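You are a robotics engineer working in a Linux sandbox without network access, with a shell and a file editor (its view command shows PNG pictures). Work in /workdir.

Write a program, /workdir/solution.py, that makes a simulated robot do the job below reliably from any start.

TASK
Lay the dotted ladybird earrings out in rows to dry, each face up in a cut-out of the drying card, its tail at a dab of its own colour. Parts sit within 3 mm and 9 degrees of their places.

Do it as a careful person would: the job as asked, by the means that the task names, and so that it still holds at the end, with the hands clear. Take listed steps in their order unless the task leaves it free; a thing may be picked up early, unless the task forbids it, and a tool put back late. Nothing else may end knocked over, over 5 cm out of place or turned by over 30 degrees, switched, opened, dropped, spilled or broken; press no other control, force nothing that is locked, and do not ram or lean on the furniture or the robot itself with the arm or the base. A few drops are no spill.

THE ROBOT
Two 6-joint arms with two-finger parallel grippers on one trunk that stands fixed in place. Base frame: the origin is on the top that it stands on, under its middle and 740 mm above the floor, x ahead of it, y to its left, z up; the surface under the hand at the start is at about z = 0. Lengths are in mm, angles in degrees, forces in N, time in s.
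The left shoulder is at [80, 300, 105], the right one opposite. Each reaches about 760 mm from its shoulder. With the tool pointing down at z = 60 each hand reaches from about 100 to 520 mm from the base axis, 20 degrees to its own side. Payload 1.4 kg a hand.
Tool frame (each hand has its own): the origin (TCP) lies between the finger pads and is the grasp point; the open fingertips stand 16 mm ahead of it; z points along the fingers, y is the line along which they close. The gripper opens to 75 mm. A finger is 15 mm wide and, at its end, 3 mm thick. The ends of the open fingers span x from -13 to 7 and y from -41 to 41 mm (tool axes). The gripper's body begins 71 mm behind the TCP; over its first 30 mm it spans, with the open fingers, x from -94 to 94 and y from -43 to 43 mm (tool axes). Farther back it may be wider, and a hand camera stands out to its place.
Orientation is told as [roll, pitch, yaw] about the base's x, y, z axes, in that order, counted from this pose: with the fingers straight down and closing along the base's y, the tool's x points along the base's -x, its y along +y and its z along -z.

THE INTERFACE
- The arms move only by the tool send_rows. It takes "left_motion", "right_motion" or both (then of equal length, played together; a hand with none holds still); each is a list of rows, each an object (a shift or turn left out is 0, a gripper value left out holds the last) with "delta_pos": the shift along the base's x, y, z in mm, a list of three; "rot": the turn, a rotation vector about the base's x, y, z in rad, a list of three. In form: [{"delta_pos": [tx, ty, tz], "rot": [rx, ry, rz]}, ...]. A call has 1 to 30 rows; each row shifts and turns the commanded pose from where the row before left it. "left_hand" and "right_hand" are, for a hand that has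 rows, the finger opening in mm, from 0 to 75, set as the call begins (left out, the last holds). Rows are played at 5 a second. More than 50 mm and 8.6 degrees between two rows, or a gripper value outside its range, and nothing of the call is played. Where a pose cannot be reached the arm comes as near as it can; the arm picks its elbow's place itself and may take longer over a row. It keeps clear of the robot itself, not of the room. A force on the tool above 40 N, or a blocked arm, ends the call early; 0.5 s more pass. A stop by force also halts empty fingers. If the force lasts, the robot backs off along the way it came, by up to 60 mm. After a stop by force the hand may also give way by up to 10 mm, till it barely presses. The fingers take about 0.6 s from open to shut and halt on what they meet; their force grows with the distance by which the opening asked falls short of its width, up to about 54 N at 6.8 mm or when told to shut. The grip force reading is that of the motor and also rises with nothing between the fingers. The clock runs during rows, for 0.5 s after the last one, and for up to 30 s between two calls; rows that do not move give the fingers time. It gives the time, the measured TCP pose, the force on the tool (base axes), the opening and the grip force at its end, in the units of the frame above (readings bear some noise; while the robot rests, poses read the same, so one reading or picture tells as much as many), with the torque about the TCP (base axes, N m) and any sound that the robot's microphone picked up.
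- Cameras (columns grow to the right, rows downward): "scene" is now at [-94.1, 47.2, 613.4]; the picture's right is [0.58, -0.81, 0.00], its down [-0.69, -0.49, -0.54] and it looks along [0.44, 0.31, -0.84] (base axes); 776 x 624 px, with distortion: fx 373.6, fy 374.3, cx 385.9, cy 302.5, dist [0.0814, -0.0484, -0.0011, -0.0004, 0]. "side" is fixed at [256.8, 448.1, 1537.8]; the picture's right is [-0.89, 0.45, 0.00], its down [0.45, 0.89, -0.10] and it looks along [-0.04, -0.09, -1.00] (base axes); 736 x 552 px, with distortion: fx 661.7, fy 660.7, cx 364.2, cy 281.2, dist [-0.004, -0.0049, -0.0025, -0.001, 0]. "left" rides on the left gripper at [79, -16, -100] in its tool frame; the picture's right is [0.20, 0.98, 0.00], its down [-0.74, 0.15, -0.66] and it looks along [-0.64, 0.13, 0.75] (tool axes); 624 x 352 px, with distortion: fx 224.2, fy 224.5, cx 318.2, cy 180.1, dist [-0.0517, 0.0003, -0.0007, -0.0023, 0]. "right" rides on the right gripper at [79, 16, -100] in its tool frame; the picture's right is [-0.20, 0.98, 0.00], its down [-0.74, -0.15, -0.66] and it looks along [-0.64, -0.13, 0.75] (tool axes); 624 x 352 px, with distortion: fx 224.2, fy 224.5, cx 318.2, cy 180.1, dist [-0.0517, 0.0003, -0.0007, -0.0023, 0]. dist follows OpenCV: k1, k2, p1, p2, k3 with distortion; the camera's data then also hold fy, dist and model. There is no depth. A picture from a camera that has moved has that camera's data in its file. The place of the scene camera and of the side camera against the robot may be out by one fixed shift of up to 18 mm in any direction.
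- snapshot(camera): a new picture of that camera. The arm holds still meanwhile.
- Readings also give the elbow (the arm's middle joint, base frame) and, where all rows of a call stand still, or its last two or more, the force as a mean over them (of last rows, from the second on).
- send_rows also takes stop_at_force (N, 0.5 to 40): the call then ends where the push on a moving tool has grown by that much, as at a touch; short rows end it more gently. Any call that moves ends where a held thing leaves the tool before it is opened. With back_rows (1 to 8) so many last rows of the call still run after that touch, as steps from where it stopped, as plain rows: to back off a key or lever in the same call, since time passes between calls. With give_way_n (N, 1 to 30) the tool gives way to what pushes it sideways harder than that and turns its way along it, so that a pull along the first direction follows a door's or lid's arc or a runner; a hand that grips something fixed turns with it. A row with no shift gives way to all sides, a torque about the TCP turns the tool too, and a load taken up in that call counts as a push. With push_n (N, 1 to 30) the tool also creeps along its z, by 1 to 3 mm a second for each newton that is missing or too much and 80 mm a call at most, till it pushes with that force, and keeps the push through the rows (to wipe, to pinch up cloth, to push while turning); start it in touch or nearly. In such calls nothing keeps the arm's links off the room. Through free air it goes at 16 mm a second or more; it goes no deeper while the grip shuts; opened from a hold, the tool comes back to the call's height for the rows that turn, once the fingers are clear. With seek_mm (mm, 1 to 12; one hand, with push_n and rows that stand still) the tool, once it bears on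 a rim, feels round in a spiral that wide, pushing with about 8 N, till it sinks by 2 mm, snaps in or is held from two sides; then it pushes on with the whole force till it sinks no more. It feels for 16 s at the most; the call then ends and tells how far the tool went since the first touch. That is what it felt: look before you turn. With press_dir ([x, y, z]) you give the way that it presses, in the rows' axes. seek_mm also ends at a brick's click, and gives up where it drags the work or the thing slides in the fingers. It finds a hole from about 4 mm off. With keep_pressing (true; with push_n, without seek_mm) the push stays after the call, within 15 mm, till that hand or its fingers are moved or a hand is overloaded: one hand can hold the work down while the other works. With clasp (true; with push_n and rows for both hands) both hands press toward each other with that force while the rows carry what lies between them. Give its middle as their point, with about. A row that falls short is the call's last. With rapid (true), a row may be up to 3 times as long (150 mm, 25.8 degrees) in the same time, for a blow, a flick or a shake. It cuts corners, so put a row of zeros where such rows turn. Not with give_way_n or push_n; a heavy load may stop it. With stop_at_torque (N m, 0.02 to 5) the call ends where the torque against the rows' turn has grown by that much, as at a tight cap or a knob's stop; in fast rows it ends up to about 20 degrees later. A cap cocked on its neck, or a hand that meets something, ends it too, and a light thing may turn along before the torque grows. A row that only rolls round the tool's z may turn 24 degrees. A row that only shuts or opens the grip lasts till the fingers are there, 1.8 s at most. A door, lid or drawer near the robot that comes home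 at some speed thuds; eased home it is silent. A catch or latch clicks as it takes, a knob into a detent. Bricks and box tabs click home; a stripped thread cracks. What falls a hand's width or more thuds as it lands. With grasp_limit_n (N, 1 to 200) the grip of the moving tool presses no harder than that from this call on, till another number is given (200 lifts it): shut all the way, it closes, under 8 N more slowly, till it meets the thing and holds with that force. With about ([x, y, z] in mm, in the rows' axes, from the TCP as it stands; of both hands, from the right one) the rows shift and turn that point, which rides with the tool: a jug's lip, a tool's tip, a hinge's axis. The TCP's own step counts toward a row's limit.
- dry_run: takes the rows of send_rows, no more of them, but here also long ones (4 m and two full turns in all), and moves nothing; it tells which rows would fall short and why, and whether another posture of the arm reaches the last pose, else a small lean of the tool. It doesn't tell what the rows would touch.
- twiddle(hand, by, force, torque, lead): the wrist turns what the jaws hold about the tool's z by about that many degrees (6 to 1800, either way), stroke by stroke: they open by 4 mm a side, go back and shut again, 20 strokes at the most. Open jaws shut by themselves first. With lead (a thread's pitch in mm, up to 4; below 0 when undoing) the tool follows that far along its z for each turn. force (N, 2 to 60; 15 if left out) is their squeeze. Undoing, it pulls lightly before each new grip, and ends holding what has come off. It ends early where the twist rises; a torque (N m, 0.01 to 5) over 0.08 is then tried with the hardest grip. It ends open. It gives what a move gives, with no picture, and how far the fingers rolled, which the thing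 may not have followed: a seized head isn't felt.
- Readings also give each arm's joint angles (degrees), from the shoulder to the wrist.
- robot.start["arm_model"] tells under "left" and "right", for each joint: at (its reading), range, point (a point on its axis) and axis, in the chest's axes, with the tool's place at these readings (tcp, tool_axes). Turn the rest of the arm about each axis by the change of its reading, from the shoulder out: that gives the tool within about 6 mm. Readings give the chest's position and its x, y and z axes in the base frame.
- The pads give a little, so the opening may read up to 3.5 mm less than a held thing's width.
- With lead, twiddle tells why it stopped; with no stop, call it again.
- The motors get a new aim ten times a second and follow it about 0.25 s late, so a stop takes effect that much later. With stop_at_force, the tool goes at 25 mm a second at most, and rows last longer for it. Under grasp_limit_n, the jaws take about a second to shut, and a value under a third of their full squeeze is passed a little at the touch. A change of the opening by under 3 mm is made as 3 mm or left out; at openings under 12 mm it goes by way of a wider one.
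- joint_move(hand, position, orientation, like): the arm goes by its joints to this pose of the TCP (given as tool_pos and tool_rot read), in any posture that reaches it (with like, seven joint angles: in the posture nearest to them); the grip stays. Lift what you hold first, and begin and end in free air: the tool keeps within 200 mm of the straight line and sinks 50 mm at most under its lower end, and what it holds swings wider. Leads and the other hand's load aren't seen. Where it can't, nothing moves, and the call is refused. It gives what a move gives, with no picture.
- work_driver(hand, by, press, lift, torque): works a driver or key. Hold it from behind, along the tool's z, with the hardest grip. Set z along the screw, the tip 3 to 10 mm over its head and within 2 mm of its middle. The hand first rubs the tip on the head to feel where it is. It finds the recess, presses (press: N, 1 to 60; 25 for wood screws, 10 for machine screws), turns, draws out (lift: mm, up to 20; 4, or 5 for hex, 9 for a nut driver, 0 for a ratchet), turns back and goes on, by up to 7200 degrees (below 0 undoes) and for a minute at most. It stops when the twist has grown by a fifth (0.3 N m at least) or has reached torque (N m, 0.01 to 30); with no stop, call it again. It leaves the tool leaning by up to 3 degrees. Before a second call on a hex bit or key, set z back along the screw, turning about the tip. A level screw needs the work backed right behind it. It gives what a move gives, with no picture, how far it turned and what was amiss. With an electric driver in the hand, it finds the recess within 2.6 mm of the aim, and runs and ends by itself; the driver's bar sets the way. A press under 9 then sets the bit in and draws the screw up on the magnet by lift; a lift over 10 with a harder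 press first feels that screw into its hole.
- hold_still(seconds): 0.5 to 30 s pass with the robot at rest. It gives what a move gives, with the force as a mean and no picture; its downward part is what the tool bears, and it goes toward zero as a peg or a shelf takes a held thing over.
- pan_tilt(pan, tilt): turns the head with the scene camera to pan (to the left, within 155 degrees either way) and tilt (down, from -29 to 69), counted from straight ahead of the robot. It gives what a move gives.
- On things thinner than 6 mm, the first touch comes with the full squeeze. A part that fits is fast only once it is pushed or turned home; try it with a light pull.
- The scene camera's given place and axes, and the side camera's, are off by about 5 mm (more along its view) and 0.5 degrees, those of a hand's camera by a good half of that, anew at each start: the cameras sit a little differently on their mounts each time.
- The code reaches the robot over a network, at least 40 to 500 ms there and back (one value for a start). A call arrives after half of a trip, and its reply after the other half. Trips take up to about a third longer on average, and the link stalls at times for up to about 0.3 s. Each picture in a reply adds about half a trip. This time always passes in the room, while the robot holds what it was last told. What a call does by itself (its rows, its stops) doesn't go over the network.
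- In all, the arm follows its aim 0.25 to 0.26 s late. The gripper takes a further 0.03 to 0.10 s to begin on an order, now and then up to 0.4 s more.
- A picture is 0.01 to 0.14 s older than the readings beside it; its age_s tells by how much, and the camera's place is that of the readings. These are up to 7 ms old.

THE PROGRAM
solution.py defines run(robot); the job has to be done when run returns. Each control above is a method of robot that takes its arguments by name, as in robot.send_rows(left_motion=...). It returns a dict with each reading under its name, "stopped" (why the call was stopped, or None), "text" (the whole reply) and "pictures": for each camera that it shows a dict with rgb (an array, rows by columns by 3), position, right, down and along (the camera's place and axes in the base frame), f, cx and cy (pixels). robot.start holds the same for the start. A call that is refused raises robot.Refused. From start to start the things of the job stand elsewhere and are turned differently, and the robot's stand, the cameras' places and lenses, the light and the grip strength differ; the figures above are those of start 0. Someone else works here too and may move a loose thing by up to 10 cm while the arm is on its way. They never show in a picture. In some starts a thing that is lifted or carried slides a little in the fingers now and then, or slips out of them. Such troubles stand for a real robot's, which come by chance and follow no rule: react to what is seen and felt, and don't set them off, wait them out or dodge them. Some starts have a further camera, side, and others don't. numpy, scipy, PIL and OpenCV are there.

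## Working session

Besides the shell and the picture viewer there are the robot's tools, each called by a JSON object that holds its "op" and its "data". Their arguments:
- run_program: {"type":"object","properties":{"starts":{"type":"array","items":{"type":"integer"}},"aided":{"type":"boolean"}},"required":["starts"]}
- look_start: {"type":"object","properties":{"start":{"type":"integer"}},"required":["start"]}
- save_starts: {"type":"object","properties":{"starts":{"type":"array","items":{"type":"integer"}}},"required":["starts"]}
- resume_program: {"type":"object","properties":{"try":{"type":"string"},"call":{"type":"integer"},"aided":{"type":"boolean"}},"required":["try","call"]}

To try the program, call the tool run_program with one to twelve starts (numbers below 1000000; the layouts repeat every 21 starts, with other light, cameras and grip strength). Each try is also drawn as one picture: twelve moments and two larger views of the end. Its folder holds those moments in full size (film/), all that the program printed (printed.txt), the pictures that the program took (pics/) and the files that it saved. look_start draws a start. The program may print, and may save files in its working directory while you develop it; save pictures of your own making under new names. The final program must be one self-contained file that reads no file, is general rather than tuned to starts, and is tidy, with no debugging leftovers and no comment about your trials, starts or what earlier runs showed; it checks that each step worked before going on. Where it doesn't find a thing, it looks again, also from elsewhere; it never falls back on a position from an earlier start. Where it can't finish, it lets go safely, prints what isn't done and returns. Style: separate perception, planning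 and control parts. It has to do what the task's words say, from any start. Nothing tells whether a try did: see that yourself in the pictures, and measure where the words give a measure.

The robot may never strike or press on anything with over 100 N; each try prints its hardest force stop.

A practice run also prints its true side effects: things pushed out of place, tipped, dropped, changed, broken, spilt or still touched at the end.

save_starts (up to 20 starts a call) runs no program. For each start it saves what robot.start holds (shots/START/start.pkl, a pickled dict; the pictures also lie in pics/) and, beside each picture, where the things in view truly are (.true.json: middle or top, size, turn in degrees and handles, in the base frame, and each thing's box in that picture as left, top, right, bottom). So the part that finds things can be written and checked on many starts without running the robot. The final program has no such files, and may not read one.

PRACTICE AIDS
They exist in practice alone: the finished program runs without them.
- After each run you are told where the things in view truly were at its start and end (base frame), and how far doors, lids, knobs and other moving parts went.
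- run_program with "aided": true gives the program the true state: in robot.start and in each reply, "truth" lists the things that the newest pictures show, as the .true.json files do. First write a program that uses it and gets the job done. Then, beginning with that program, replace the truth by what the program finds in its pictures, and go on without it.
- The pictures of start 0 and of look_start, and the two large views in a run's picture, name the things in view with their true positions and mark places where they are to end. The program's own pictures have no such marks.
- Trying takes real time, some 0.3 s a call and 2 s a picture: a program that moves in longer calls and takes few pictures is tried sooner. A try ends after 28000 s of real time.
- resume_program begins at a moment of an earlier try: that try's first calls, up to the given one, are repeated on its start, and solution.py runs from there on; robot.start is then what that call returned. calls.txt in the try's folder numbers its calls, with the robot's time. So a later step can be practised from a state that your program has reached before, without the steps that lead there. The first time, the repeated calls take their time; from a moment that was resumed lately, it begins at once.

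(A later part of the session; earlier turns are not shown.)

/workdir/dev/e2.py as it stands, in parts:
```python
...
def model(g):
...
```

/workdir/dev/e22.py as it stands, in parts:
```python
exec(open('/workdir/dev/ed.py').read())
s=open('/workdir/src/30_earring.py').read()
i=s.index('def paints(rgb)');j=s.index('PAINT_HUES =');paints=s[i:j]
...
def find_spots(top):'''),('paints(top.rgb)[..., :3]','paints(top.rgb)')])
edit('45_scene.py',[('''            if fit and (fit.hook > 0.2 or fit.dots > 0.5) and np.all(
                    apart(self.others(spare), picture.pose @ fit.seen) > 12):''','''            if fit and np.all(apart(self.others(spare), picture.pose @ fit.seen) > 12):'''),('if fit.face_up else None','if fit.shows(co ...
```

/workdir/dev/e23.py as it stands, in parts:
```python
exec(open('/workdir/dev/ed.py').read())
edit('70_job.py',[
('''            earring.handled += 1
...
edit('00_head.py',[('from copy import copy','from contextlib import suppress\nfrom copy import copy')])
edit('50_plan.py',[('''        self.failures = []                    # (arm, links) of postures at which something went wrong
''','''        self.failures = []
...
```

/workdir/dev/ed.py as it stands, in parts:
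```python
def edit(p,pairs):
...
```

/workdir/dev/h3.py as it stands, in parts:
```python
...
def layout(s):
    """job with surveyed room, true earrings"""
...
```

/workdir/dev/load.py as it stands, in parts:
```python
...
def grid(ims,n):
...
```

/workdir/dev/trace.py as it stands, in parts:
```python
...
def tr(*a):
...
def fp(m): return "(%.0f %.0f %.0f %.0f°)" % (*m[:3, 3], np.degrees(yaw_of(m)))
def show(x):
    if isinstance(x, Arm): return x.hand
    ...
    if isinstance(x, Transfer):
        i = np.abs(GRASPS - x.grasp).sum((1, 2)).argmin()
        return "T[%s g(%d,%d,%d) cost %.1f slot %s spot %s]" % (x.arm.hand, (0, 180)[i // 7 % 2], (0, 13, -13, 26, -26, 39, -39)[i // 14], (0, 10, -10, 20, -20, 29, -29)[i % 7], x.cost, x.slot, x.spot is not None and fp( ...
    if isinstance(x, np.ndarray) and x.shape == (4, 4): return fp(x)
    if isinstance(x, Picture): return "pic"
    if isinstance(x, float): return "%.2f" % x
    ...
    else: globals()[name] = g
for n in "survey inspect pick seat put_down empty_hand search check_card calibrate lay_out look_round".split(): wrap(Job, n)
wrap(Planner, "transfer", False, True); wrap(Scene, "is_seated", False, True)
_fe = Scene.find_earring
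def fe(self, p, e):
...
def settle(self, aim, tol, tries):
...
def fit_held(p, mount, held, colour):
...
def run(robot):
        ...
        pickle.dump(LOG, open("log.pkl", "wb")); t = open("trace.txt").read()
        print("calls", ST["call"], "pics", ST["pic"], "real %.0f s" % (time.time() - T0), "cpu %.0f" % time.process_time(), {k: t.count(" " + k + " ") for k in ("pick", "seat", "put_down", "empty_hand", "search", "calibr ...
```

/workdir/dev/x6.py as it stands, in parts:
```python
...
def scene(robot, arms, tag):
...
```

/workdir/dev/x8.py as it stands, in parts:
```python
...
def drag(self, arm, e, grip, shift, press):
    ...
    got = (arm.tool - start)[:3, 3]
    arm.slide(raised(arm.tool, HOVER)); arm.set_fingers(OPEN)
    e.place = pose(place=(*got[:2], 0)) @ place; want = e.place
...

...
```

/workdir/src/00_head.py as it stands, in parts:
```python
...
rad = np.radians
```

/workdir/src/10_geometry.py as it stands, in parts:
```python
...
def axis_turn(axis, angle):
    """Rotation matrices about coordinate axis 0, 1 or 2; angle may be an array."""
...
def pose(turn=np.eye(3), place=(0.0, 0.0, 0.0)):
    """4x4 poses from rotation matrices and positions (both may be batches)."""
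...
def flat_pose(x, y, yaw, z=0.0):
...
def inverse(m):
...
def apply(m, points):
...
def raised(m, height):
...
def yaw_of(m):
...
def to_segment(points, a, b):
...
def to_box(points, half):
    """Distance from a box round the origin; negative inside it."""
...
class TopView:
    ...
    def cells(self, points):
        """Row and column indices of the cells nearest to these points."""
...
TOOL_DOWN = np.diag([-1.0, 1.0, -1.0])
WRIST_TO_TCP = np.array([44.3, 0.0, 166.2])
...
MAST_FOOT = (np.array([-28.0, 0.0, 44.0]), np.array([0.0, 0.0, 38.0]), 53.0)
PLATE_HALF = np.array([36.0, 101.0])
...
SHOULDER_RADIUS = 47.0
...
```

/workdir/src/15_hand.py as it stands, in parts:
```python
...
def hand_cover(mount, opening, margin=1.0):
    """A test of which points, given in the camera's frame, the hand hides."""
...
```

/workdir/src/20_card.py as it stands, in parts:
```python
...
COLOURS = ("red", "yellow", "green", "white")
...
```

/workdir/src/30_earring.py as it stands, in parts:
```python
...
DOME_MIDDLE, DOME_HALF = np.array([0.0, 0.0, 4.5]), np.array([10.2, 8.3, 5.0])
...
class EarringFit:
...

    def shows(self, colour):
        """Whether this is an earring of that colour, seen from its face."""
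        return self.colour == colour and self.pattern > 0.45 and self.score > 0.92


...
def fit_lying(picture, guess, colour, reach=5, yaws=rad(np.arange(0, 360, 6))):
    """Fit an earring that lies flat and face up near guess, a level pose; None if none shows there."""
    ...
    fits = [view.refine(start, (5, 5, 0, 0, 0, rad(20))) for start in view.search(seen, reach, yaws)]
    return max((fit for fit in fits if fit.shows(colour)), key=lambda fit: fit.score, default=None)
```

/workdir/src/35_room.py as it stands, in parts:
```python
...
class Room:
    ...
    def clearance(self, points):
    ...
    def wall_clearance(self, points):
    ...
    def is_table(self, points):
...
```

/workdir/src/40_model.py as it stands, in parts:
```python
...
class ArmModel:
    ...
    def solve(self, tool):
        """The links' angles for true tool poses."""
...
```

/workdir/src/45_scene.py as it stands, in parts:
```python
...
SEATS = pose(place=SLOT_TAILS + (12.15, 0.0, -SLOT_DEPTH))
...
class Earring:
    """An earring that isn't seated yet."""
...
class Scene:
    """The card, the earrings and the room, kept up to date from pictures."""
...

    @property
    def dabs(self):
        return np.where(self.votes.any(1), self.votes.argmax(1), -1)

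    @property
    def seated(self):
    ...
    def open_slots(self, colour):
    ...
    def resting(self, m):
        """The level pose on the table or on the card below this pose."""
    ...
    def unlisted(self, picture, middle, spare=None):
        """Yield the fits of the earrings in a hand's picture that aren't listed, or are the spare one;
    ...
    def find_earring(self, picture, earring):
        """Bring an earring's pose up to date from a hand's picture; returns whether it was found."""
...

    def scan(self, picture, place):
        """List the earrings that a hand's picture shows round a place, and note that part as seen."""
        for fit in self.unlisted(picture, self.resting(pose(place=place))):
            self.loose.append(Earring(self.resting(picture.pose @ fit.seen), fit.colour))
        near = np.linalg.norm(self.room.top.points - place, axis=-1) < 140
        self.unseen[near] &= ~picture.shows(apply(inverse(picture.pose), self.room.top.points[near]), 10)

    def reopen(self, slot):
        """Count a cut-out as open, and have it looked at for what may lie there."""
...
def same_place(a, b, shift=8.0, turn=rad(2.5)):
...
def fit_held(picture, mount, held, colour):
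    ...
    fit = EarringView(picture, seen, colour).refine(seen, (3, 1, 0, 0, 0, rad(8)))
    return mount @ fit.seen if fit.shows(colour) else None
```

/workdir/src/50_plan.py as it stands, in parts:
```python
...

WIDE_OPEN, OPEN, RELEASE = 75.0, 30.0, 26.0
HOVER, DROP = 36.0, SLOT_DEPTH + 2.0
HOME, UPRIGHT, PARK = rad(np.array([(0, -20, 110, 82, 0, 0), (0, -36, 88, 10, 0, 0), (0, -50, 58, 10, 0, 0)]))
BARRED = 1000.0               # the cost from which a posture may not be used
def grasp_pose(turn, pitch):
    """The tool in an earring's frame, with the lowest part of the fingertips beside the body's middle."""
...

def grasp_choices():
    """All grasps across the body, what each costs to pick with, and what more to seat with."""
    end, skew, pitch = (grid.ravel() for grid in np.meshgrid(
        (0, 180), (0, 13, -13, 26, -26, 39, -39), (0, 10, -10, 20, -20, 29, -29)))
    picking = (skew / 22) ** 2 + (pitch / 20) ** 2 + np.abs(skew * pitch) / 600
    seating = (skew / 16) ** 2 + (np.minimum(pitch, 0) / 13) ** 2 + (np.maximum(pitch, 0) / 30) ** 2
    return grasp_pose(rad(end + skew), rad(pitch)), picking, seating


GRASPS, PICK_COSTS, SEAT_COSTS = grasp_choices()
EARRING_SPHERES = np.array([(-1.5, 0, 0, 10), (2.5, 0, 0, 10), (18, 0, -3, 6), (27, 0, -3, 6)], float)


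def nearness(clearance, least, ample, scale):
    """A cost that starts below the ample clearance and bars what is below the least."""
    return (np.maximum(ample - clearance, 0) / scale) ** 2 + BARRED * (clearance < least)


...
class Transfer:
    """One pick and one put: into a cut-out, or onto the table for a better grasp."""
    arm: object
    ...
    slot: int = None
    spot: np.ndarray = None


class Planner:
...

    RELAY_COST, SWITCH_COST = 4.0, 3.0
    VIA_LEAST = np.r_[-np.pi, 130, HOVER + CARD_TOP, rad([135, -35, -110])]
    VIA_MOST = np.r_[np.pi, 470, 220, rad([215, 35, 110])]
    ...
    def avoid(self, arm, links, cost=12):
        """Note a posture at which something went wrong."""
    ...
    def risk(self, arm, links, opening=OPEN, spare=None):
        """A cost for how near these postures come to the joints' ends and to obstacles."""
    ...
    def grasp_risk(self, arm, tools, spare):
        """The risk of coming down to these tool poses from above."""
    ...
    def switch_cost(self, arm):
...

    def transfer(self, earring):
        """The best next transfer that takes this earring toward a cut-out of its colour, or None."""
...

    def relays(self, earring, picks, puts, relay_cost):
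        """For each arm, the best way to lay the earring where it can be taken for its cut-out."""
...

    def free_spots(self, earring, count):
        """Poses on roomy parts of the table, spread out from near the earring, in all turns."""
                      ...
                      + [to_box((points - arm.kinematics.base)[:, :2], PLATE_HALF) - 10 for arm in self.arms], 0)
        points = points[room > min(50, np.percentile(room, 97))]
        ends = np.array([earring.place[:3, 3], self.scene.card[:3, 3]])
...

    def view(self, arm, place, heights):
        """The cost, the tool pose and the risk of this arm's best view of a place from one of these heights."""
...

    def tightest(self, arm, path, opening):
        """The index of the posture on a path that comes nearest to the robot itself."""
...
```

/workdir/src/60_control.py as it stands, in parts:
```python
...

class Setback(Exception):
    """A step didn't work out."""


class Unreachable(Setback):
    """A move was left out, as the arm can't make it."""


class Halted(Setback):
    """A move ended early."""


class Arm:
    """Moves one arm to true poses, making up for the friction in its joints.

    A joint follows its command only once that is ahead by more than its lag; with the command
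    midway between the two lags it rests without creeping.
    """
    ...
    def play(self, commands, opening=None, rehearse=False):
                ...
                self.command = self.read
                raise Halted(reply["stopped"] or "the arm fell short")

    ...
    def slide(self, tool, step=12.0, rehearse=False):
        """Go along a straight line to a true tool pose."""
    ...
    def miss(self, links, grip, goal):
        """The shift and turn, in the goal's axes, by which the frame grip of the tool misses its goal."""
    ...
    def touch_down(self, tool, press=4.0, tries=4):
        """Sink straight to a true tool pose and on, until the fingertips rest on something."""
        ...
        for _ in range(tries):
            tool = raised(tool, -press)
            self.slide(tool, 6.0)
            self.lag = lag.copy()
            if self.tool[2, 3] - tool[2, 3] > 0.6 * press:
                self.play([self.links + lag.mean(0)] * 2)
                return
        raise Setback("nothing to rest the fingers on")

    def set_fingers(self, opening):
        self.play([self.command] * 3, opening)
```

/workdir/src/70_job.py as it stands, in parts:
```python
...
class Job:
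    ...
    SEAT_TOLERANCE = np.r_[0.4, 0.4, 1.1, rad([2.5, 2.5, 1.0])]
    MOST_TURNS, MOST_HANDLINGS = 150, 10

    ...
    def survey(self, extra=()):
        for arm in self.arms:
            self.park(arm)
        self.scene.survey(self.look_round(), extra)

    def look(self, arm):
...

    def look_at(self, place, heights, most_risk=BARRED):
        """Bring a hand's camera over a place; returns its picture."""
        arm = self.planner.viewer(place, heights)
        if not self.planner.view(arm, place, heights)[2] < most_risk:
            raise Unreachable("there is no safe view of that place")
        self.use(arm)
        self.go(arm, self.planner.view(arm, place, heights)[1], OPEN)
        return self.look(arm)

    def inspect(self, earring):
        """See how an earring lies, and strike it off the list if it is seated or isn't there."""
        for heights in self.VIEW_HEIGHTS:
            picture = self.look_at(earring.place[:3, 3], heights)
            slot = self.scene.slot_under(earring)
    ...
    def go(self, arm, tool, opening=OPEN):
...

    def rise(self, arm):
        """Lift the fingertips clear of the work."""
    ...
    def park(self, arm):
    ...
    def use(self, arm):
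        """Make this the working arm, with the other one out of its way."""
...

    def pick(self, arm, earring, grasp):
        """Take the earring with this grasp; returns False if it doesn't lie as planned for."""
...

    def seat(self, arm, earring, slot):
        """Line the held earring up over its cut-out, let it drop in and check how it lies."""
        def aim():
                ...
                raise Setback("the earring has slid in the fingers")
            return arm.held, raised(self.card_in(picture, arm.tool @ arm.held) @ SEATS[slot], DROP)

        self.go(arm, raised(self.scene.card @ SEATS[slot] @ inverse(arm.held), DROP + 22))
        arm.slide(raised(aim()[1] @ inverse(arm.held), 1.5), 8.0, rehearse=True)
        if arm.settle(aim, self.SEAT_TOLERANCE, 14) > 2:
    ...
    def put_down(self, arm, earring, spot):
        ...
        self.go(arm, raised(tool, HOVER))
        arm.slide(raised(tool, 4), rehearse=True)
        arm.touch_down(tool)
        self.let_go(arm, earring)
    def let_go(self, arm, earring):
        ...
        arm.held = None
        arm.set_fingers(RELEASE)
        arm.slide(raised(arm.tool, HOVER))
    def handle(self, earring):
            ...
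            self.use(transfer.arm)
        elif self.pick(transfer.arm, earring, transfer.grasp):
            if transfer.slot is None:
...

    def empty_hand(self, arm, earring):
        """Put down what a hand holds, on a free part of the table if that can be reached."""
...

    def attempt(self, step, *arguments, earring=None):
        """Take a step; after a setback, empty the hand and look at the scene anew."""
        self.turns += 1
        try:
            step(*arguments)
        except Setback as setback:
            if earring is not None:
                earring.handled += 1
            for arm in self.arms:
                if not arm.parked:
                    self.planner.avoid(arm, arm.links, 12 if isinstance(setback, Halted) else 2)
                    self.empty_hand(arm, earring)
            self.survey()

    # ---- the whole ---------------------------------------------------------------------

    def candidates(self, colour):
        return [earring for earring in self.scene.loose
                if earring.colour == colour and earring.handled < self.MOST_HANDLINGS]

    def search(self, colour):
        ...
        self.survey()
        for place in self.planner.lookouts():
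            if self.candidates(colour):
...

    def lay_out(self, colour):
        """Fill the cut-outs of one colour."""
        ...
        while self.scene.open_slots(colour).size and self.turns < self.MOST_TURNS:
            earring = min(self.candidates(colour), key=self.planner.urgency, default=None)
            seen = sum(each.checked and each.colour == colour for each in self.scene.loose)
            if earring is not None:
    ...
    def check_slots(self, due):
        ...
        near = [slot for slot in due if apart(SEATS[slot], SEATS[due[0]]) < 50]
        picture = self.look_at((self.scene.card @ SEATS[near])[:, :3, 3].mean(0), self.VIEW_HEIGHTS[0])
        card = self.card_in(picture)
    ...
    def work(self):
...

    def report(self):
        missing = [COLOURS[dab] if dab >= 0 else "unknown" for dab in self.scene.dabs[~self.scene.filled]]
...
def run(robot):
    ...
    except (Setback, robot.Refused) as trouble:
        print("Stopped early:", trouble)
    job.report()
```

View /workdir/dev/a.png

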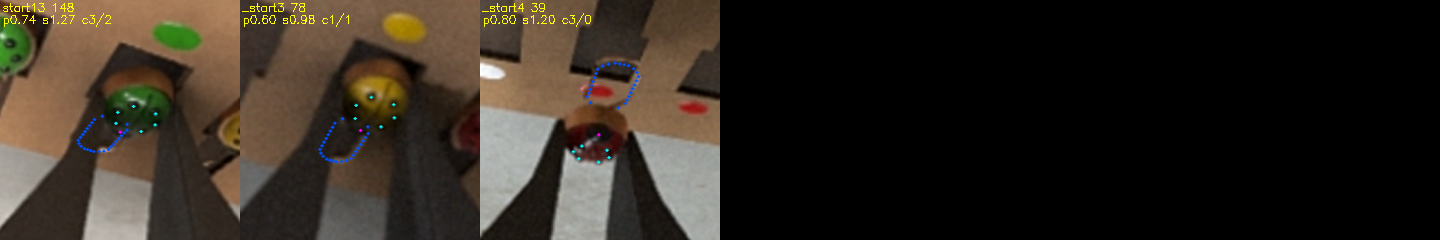

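```bash
cd /workdir && cp -r src dev/old/src_v5 && cat > dev/p2.py <<'E'
exec(open('/workdir/dev/ed.py').read())
edit('30_earring.py',[('''    def shows(self, colour):
        """Whether this is an earring of that colour, seen from its face."""
        return self.colour == colour and self.pattern > 0.45 and self.score > 0.92
''','''    @property
    def sound(self):
        """Whether this is an earring, seen from its face."""
        return self.pattern > 0.45 and self.score > 0.92
'''),
("if fit.shows(colour)), key","if fit.sound and fit.colour == colour),\n               key"),
("colour),\n               key=lambda","colour),\n               key=lambda"),
])
edit('45_scene.py',[
(('    def scan(self','    def reopen'),'''    def scan(self, picture, place):
        """List the earrings that a hand's picture shows round a place."""
        for fit in self.unlisted(picture, self.resting(pose(place=place))):
            self.loose.append(Earring(self.resting(picture.pose @ fit.seen), fit.colour))

'''),
("if fit.shows(colour) else None","if fit.sound else None"),
])
edit('50_plan.py',[
("WIDE_OPEN, OPEN, RELEASE = 75.0, 30.0, 26.0","WIDE_OPEN, OPEN = 75.0, 30.0"),
(('def grasp_choices','EARRING_SPHERES ='),'''def grasp_choices():
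    """All grasps of the body, what each costs to pick with, and what more to seat with.

    Midway between across and lengthwise, the oval body would be squeezed out of the fingers.
    """
    end, skew, pitch = (grid.ravel() for grid in np.meshgrid(
        (0, 180), (0, 13, -13, 26, -26, 39, -39, 66, -66, 78, -78, 90), (0, 10, -10, 20, -20, 29, -29, 33, -38, -45)))
    askew = np.minimum((skew / 22) ** 2, 3.5 + ((90 - np.abs(skew)) / 22) ** 2)
    picking = askew + (pitch / 20) ** 2 + np.sqrt(askew) * np.abs(pitch) / 27
    seating = (skew / 16) ** 2 + (np.minimum(pitch, 0) / 13) ** 2 + (np.maximum(pitch, 0) / 30) ** 2
    return grasp_pose(rad(end + skew), rad(pitch)), picking, np.where((np.abs(skew) < 45) & (pitch > -30), seating, np.inf)


GRASPS, PICK_COSTS, SEAT_COSTS = grasp_choices()
LOOP = np.array([23.0, 0.0, 0.0])
LOOP_GRIPS = pose(place=LOOP) @ grasp_pose(rad(np.arange(0, 360, 15))[:, None], rad([20, 29, 33])).reshape(-1, 4, 4)
'''),
('''    """One pick and one put: into a cut-out, or onto the table for a better grasp."""''',
 '''    """One move of an earring: into a cut-out, or to a spot on the table where it is easier to take."""'''),
("    spot: np.ndarray = None\n","    spot: np.ndarray = None\n    dragged: bool = False     # whether it is drawn along by its hook instead of being lifted\n"),
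("    RELAY_COST, SWITCH_COST = 4.0, 3.0\n","""    RELAY_COST, DRAG_COST, SWITCH_COST = 4.0, 7.0, 3.0
    VIEW_SHIFTS = np.array([(x, y, 0.0) for x, ys in ((0, (0, 60, -60, 110, -110)), (45, (0, 70, -70)), (-70, (0,)))
                            for y in ys])
"""),
(('    def transfer(self','    def relays'),'''    def pick_costs(self, earring, places):
        """For each arm, the cost of each grasp of the earring if it lay at these places."""
        return np.array([self.grasp_risk(arm, places[..., None, :, :] @ GRASPS, earring) + PICK_COSTS
                         + self.switch_cost(arm) for arm in self.arms])

    def transfer(self, earring):
        """The best next transfer that takes this earring toward a cut-out of its colour, or None."""
        picks = self.pick_costs(earring, earring.place)
        on_table = earring.place[2, 3] == 0
        drag_cost = self.DRAG_COST * (1 + earring.handled / 3)
        if on_table and picks.min() > drag_cost:
            drag = self.drag(earring, drag_cost)
            if drag.cost < min(picks.min(), BARRED):
                return drag
        slots = self.scene.open_slots(earring.colour)
        seats = raised(self.scene.card @ SEATS[slots], DROP)[:, None] @ GRASPS
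        puts = [self.grasp_risk(arm, seats, earring) + SEAT_COSTS for arm in self.arms]
        options = []
        if on_table:
            for arm, pick, put in zip(self.arms, picks, puts):
                slot, grasp = np.unravel_index(np.argmin(pick + put), put.shape)
                options.append(Transfer(arm, GRASPS[grasp], (pick + put)[slot, grasp], slot=slots[slot]))
        relay_cost = self.RELAY_COST * (1 + earring.handled)
        if all(option.cost > picks.min() + np.min(puts) + relay_cost for option in options):
            options += self.relays(earring, picks, [put.min(0) + PICK_COSTS for put in puts], relay_cost)
        return min((option for option in options if option.cost < BARRED), key=lambda o: o.cost, default=None)

    def drag(self, earring, drag_cost):
        """The best way to draw the earring along with the shut fingertips in its hook, counting the next pick.

        The wrist has to lead, or the fingertips would dig into the table.
        """
        ways = axis_turn(2, rad([-40, -20, 0, 20, 40]))[:, :, 0]
        spots = earring.place @ pose(place=40 * ways)
        cramped = self.elbow_room(apply(spots, EARRING_SPHERES[:, :3]), earring).min(1) < 6
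        onward = self.pick_costs(earring, spots).min((0, 2)) + BARRED * cramped + (ways[:, 1] / 0.6) ** 2
        leads = ways @ (apply(LOOP_GRIPS, -WRIST_TO_TCP[None])[:, 0] - LOOP).T
        options = []
        for arm in self.arms:
            risks = self.grasp_risk(arm, np.array([earring.place, *spots])[:, None] @ LOOP_GRIPS, earring)
            total = np.maximum(risks[0], risks[1:]) + onward[:, None] + BARRED * (leads < 15)
            spot, grip = np.unravel_index(total.argmin(), total.shape)
            cost = total[spot, grip] + drag_cost + self.switch_cost(arm)
            options.append(Transfer(arm, LOOP_GRIPS[grip], cost, spot=spots[spot], dragged=True))
        return min(options, key=lambda option: option.cost)

'''),
(('    def free_spots','        points = points[room >'),'''    def from_stands(self, points):
        return np.min([to_box((points - arm.kinematics.base)[..., :2], PLATE_HALF) for arm in self.arms], 0)

    def elbow_room(self, points, earring):
        """How much bare table there is round these points, this earring aside."""
        room = self.scene.room
        others = np.linalg.norm(points[..., None, :] - self.scene.others(earring)[:, :3, 3], axis=-1)
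        return np.min([self.scene.from_card(points), room.clearance(points) - 15, room.wall_clearance(points) - 40,
                       others.min(-1, initial=np.inf) - 15, self.from_stands(points)], 0)

    def free_spots(self, earring, count):
        """Poses on roomy parts of the table, spread out from near the earring, in all turns."""
        points = np.mgrid[120:500:20, -700:700:20, 0:1].reshape(3, -1).T.astype(float)
        points = points[~self.scene.unseen[self.scene.room.top.cells(points)]]
        room = self.elbow_room(points, earring)
'''),
(('    def view(self','    def tightest'),'''    def in_sight(self, arm, cameras, points):
        """Which of the points the arm's camera has well in view from these poses."""
        seen = apply(inverse(cameras), points)
        clear = (np.abs(seen[..., :2]) < seen[..., 2:] * (1.15, 0.62)).all(-1)
        clear[clear] = ~hand_cover(arm.model.mount, OPEN, 3.0)(seen[clear])
        lines = points + np.multiply.outer(np.linspace(0.05, 1, 10), cameras[..., None, :3, 3] - points)
        for base in (each.kinematics.base for each in self.arms):
            clear &= to_segment(lines, base * (1, 1, 0), base).min(0) > SHOULDER_RADIUS + 6
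        return clear

    def view(self, arm, place, heights):
        """The cost, the tool pose and the risk of this arm's best view of a place from one of these heights."""
        turn, pitch, height, shift = (grid.ravel() for grid in np.meshgrid(
            rad(np.arange(0, 360, 20)), rad([-30, -15, 0, 15, 30]), heights, np.arange(len(self.VIEW_SHIFTS))))
        shift = self.VIEW_SHIFTS[shift]
        tools = flat_pose(*place[:2], turn, place[2] + height) @ pose(place=shift) @ grasp_pose(0.0, pitch)
        links = arm.model.solve(tools)
        links[~self.in_sight(arm, tools @ arm.model.mount, place[None] + DOME_MIDDLE)[:, 0]] = np.nan
        risks = self.risk(arm, links)
        costs = (risks + ((pitch - rad(8)) / rad(22)) ** 2 + np.abs(height - heights[0]) / 25
                 + (shift ** 2).sum(1) / 50 ** 2
                 + 0.5 * np.nan_to_num(np.abs(links - (HOME if arm.parked else arm.links)).max(1))
                 + np.linalg.norm(place[:2] - arm.kinematics.base[:2]) / 100 + self.switch_cost(arm))
        return costs.min(), tools[costs.argmin()], risks[costs.argmin()]

    def remoteness(self, points):
        """The distance from the nearest arm, counted longer for an arm that isn't at work."""
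        return np.min([np.linalg.norm((points - arm.kinematics.base)[..., :2], axis=-1) + 100 * self.switch_cost(arm)
                       for arm in self.arms], 0)

    def urgency(self, earring):
        """A rank for which earring to go on with: those already looked at, then the near ones."""
        place = earring.place[:3, 3]
        return earring.handled > 3, not earring.checked, self.scene.from_card(place)[0] > 340, self.remoteness(place)

    def lookouts(self):
        """Points to search with a hand's camera: those that the scene camera can't see, and all."""
        room = self.scene.room
        points = room.top.points[::6, ::6].reshape(-1, 3) * (1, 1, 0)
        reach = cdist(points, [arm.kinematics.base * (1, 1, 0) for arm in self.arms]).min(1)
        from_card = self.scene.from_card(points)
        points = points[room.is_table(points) & (self.from_stands(points) > 8) & (reach > 62) & (reach < 560)
                        & (to_segment(points, *MAST_FOOT[:2]) > MAST_FOOT[2] + 25) & (from_card > 8) & (from_card < 400)]
        return points[self.scene.unseen[room.top.cells(points)]], points

    def next_lookout(self, points):
        return points[np.argmin(self.remoteness(points) + self.scene.from_card(points))]

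'''),
])
edit('60_control.py',[
(('class Setback','class Arm:'),'''class Setback(Exception):
    """A step didn't work out."""


class Unreachable(Setback):
    """A move was left out, as the arm can't make it."""


class Halted(Setback):
    """A move ended early."""


class Blocked(Halted):
    """A move ended early on meeting something or on losing what was held."""


'''),
('''raise Halted(reply["stopped"] or "the arm fell short")''','''raise Blocked(reply["stopped"]) if reply["stopped"] else Halted("the arm fell short")'''),
('''            tool = raised(tool, -press)
            self.slide(tool, 6.0)
''','''            tool = raised(tool, -press)
            try:
                self.slide(tool, 6.0)
            except Blocked:
                return
'''),
('''    def set_fingers''','''    def scrape(self, shift, press=1.0):
        """Draw the fingertips along what they rest on."""
        lag = self.lag.copy()
        self.slide(pose(place=(*shift, -press)) @ self.tool, 5.0)
        self.lag = lag

    def set_fingers'''),
])
edit('70_job.py',[
("    MOST_TURNS,","    DRIFT = pose(place=(0.55, 0.0, 0.0))      # of an earring from the fingers to its rest, in the tool frame\n    MOST_TURNS,"),
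(('    def look_at','    def inspect'),'''    def look_at(self, place, heights, most_risk=BARRED):
        """Bring a hand's camera over a place; returns that arm and its picture."""
        (_, tool, risk), arm = min(((self.planner.view(arm, place, heights), arm) for arm in self.arms),
                                   key=lambda entry: entry[0][0])
        if not risk < most_risk:
            raise Unreachable("there is no safe view of that place")
        if arm.parked or not arm.calibrated:
            self.use(arm)
            tool = self.planner.view(arm, place, heights)[1]
        self.go(arm, tool)
        return arm, self.look(arm)

'''),
("            picture = self.look_at(earring.place","            _, picture = self.look_at(earring.place"),
("        picture = self.look_at((self.scene.card","        _, picture = self.look_at((self.scene.card"),
('''    def rise(self''','''    def sink(self, arm, tool, step=12.0):
        """Come straight down to a tool pose, if a dry run allows it."""
        try:
            arm.slide(tool, step, rehearse=True)
        except Unreachable:
            self.planner.avoid(arm, arm.links)
            raise

    def rise(self'''),
(('    def pick(self','    def seat'),'''    def come_over(self, arm, earring, grasp):
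        """Bring the fingers over an earring for this grasp; returns whether it lies as planned for."""
        planned = earring.place
        self.go(arm, raised(planned @ grasp, HOVER))
        if not self.scene.find_earring(self.look(arm), earring):
            self.planner.avoid(arm, arm.links, 3)
        return earring.checked and same_place(planned, earring.place, 10, rad(8))

    def come_down(self, arm, place, grasp):
        """Rest the fingertips at a grasp of an earring's place; returns that place at the height felt."""
        self.sink(arm, raised(place @ grasp, 4))
        arm.settle(lambda: (inverse(grasp), raised(place, 4)), self.PICK_TOLERANCE, 6)
        arm.touch_down(place @ grasp)
        return raised(place, arm.miss(arm.links, inverse(grasp), place)[2])

    def pick(self, arm, earring, grasp):
        """Close the fingers on the earring below them and lift it."""
        place = earring.place
        for _ in range(2):
            place = self.come_down(arm, place, grasp)
            picture = self.look(arm)
            fit = fit_lying(picture, place, earring.colour, 5, rad([-8, -4, 0, 4, 8]))
            if fit is not None:
                place = picture.pose @ fit.seen
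            elif place[2, 3] > earring.place[2, 3] + 5:
                raise Setback("the fingers don't come down beside the earring")
            if np.all(np.abs(arm.miss(arm.links, inverse(grasp), place)[:2]) < 3):
                break
            arm.slide(raised(arm.tool, 4))
        else:
            raise Setback("the fingers don't come to the earring's middle")
        held = inverse(arm.tool) @ place
        held[1, 3] = 0.0
        arm.set_fingers(0.0)
        arm.held = held
        if not 12 < arm.opening < 25:
            raise Setback("the fingers didn't close on the earring")
        arm.slide(raised(arm.tool, HOVER))
        held = fit_held(self.look(arm), arm.model.mount, arm.held, earring.colour)
        if held is not None:
            arm.held = held

    def drag(self, arm, earring, grip, spot):
        """Draw the earring below the fingers toward a spot by its hook."""
        arm.set_fingers(0.0)
        self.come_down(arm, earring.place, grip)
        arm.scrape((spot - earring.place)[:2, 3])
        earring.place = spot
        self.rise(arm)

'''),
("return arm.held, raised(self.card_in","return self.DRIFT @ arm.held, raised(self.card_in"),
("arm.slide(raised(aim()[1] @ inverse(arm.held), 1.5), 8.0, rehearse=True)","self.sink(arm, raised(aim()[1] @ inverse(arm.held), 1.5), 8.0)"),
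("        arm.slide(raised(tool, 4), rehearse=True)\n","        self.sink(arm, raised(tool, 4))\n"),
("arm.set_fingers(RELEASE)","arm.set_fingers(OPEN)"),
(('        elif self.pick(','    def empty_hand'),'''        elif self.come_over(transfer.arm, earring, transfer.grasp):
            earring.handled, earring.checked = earring.handled + 1, False
            self.carry_out(transfer, earring)

    def carry_out(self, transfer, earring):
        if transfer.dragged:
            return self.drag(transfer.arm, earring, transfer.grasp, transfer.spot)
        self.pick(transfer.arm, earring, transfer.grasp)
        if transfer.slot is None:
            self.put_down(transfer.arm, earring, transfer.spot)
        else:
            self.seat(transfer.arm, earring, transfer.slot)

'''),
(('    def attempt','    # ---- the whole'),'''    def attempt(self, step, *arguments, earring=None):
        """Take a step; after a setback, empty the hand and, unless a move was merely left out, look round anew."""
        try:
            step(*arguments)
        except (Setback, self.robot.Refused) as setback:
            if earring is not None:
                earring.handled += 1
            harmless = isinstance(setback, Unreachable)
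            for arm in (arm for arm in self.arms if not arm.parked):
                if not harmless:
                    self.planner.avoid(arm, arm.links, 12 if isinstance(setback, Halted) else 2)
                self.empty_hand(arm, earring)
                with suppress(Setback):
                    self.rise(arm)
            if harmless:
                return
            self.survey()
        self.turns += 1

'''),
(('        for place in self.planner.lookouts','    def lay_out'),'''        for points in self.planner.lookouts():
            while len(points) and not self.candidates(colour):
                place = self.planner.next_lookout(points)
                distances = np.linalg.norm(points - place, axis=1)
                done = distances < 30
                with suppress(Unreachable):
                    arm, picture = self.look_at(place, self.VIEW_HEIGHTS[1], 14)
                    self.scene.scan(picture, place)
                    done |= (distances < 125) & self.planner.in_sight(arm, picture.pose, points)
                points = points[~done]

'''),
('''    def report''','''    def stand_down(self):
        """Put down what a hand still holds and take the hands clear, as far as that can be done."""
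        for arm in self.arms:
            with suppress(Setback, self.robot.Refused):
                if arm.held is not None:
                    self.empty_hand(arm, Earring(arm.tool @ arm.held, 0))
                self.park(arm)

    def report'''),
('''                break
        for arm in self.arms:
            self.park(arm)
''','''                break
'''),
('''trouble)
    job.report()''','''trouble)
    job.stand_down()
    job.report()'''),
])
E
python3 dev/p2.py && python3 - <<'E'
import re
s=open('/workdir/dev/trace.py').read()
a=s.index('        i = np.abs(GRASPS');b=s.index('    if isinstance(x, np.ndarray) and x.shape')
s=s[:a]+'''        m = x.grasp[:3, :3] @ TOOL_DOWN
        return "T[%s %s(%.0f,%.0f) cost %.1f slot %s spot %s]" % (x.arm.hand, "DRAG" if x.dragged else "g", np.degrees(np.arctan2(-m[0, 1], m[1, 1])), np.degrees(np.arctan2(-m[2, 0], m[2, 2])), x.cost, x.slot, x.spot is not None and fp(x.spot))
'''+s[b:]
s=s.replace('"survey inspect pick seat put_down empty_hand search check_card calibrate lay_out look_round"','"survey inspect pick drag seat put_down empty_hand search check_card calibrate lay_out look_round"')
s=s.replace('_fe = Scene.find_earring','''_scan = Scene.scan
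def scan(self, p, place):
    n = len(self.loose); _scan(self, p, place); tr("scan", place.round(), [show(e) for e in self.loose[n:]])
Scene.scan = scan
_fe = Scene.find_earring''').replace('("pick", "seat",','("pick", "drag", "seat",')
open('/workdir/dev/trace.py','w').write(s)
E
dev/build.sh dev/trace.py; cat > dev/h8.py <<'E'
exec(open('/workdir/dev/h3.py').read().split("if __name__=='__main__':\n  P7")[0])
def st(x):
    if x is None:return 'None'
    m=x.grasp[:3,:3]@TOOL_DOWN
    return "%s %s(%.0f,%.0f) cost %.1f slot %s spot %s"%(x.arm.hand,"DRAG" if x.dragged else "g",deg(np.arctan2(-m[0,1],m[1,1])),deg(np.arctan2(-m[2,0],m[2,2])),x.cost,x.slot,x.spot is not None and x.spot[:2,3].round())
for s in map(int,sys.argv[1:]):
    job=layout(s);pl=job.planner;print('==',s);tt=[];tv=[];nrel=0
    for a in job.arms:a.parked=False;a.read=a.command=PARK
    for e in job.scene.loose:
        t=time.time();v=[pl.view(a,e.place[:3,3],job.VIEW_HEIGHTS[0]) for a in job.arms];tv.append(time.time()-t);v=min(v,key=lambda v:v[0])
        t=time.time();x=pl.transfer(e);tt.append(time.time()-t);nrel+=x is not None and x.slot is None
        if x is None or x.cost>16 or x.dragged or v[2]>4 or any(e is m for m in job.missed):print('  ',COLOURS[e.colour][0],e.place[:2,3].round(),round(deg(yaw_of(e.place))),'view %.1f risk %.1f'%(v[0],v[2]),'| pick %.1f'%pl.pick_costs(e,e.place).min(),st(x))
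    print('   relays',nrel,'time view %.2f transfer %.2f max %.2f'%(np.mean(tv),np.mean(tt),max(tt)))
E
(python3 dev/h8.py 0 1 2 3 4 5 6 7 8 9 > /tmp/a.txt 2>&1 & python3 dev/h8.py 10 11 12 13 14 15 16 17 18 19 20 > /tmp/b.txt 2>&1; wait; cat /tmp/a.txt /tmp/b.txt)
```

```text
2237 solution.py
== 0
   y [225. 768.] -154 view 6.7 risk 0.0 | pick 10.9 left g(102,29) cost 16.2 slot None spot [120. 480.]
   g [135. 301.] 83 view 2.3 risk 0.0 | pick 9.2 left g(-26,29) cost 13.0 slot 8 spot False
   relays 1 time view 0.09 transfer 0.17 max 0.32
== 1
   relays 4 time view 0.08 transfer 0.20 max 0.47
== 2
   relays 2 time view 0.08 transfer 0.19 max 0.50
== 3
   y [ -9. 334.] 66 view 3.3 risk 0.0 | pick 17.1 left g(154,33) cost 22.5 slot None spot [200. 360.]
   relays 3 time view 0.09 transfer 0.26 max 0.73
== 4
   y [133. 371.] -170 view 2.7 risk 0.1 | pick 14.0 left g(141,20) cost 19.0 slot None spot [160. 240.]
   relays 4 time view 0.09 transfer 0.28 max 0.66
== 5
   relays 1 time view 0.10 transfer 0.17 max 0.39
== 6
   g [ 545. -292.] 150 view 8.6 risk 1.0 | pick 20.3 right g(-154,-45) cost 26.1 slot None spot [ 280. -120.]
   relays 5 time view 0.09 transfer 0.28 max 0.53
== 7
Traceback (most recent call last):
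  File "/workdir/dev/h8.py", line 11, in <module>
    t=time.time();x=pl.transfer(e);tt.append(time.time()-t);nrel+=x is not None and x.slot is None
                    ~~~~~~~~~~~^^^
  File "/workdir/src/50_plan.py", line 173, in transfer
    slot, grasp = np.unravel_index(np.argmin(pick + put), put.shape)
                                   ~~~~~~~~~^^^^^^^^^^^^
ValueError: attempt to get argmin of an empty sequence
== 10
   y [363. 520.] 111 view 5.9 risk 0.0 | pick 15.3 left DRAG(45,29) cost 11.9 slot None spot [337. 551.]
   relays 3 time view 0.09 transfer 0.13 max 0.25
== 11
   y [162. 414.] -108 view 2.2 risk 0.0 | pick 0.0 left g(-167,-0) cost 1.3 slot 14 spot False
   relays 2 time view 0.09 transfer 0.25 max 0.58
== 12
   y [121. 418.] 171 view 2.6 risk 0.5 | pick 2.1 left g(-167,10) cost 3.0 slot 14 spot False
   relays 3 time view 0.09 transfer 0.18 max 0.36
== 13
   relays 3 time view 0.09 transfer 0.17 max 0.34
== 14
   w [505. 709.] 20 view 10.7 risk 0.0 | pick 15.7 left g(13,-38) cost 21.4 slot None spot [140. 500.]
   relays 3 time view 0.09 transfer 0.17 max 0.40
== 15
   y [166. 309.] 29 view 2.9 risk 0.4 | pick 10.2 left DRAG(-90,20) cost 8.5 slot None spot [206. 302.]
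   y [450.  98.] -84 view 6.4 risk 0.2 | pick 12.7 left g(-66,29) cost 18.9 slot None spot [260. 160.]
   g [ 151. -350.] 15 view 3.2 risk 0.0 | pick 13.2 right DRAG(45,29) cost 11.1 slot None spot [ 184. -327.]
   relays 3 time view 0.09 transfer 0.18 max 0.48
== 16
   w [ 460. -193.] -143 view 6.3 risk 0.5 | pick 11.5 right g(-78,29) cost 17.4 slot None spot [ 300. -240.]
   relays 3 time view 0.09 transfer 0.21 max 0.52
== 17
   relays 0 time view 0.09 transfer 0.18 max 0.41
== 18
   y [461. 206.] 119 view 6.3 risk 0.0 | pick 9.5 left g(180,-45) cost 16.9 slot None spot [180.  80.]
   relays 3 time view 0.08 transfer 0.19 max 0.45
== 19
   r [ 114. -337.] -3 view 2.9 risk 0.0 | pick 1044.5 right DRAG(60,29) cost 23.9 slot None spot [ 151. -352.]
   relays 2 time view 0.08 transfer 0.17 max 0.44
== 20
   y [ 42. 175.] -36 view 2.8 risk 0.0 | pick 9.5 left DRAG(-30,20) cost 7.5 slot None spot [ 74. 152.]
   relays 3 time view 0.08 transfer 0.19 max 0.48
```

```bash
cd /workdir && sed -i 's/^    for e in job.scene.loose:$/    for e in [e for e in job.scene.loose if job.scene.open_slots(e.colour).size]:/' dev/h8.py && python3 dev/h8.py 7 8 9
```

```text
== 7
   relays 1 time view 0.08 transfer 0.15 max 0.43
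== 8
   y [ 37. 190.] -94 view 2.7 risk 0.0 | pick 1020.0 left DRAG(30,20) cost 13.3 slot None spot [ 60. 158.]
   relays 2 time view 0.09 transfer 0.20 max 0.46
== 9
   relays 2 time view 0.09 transfer 0.19 max 0.35
```

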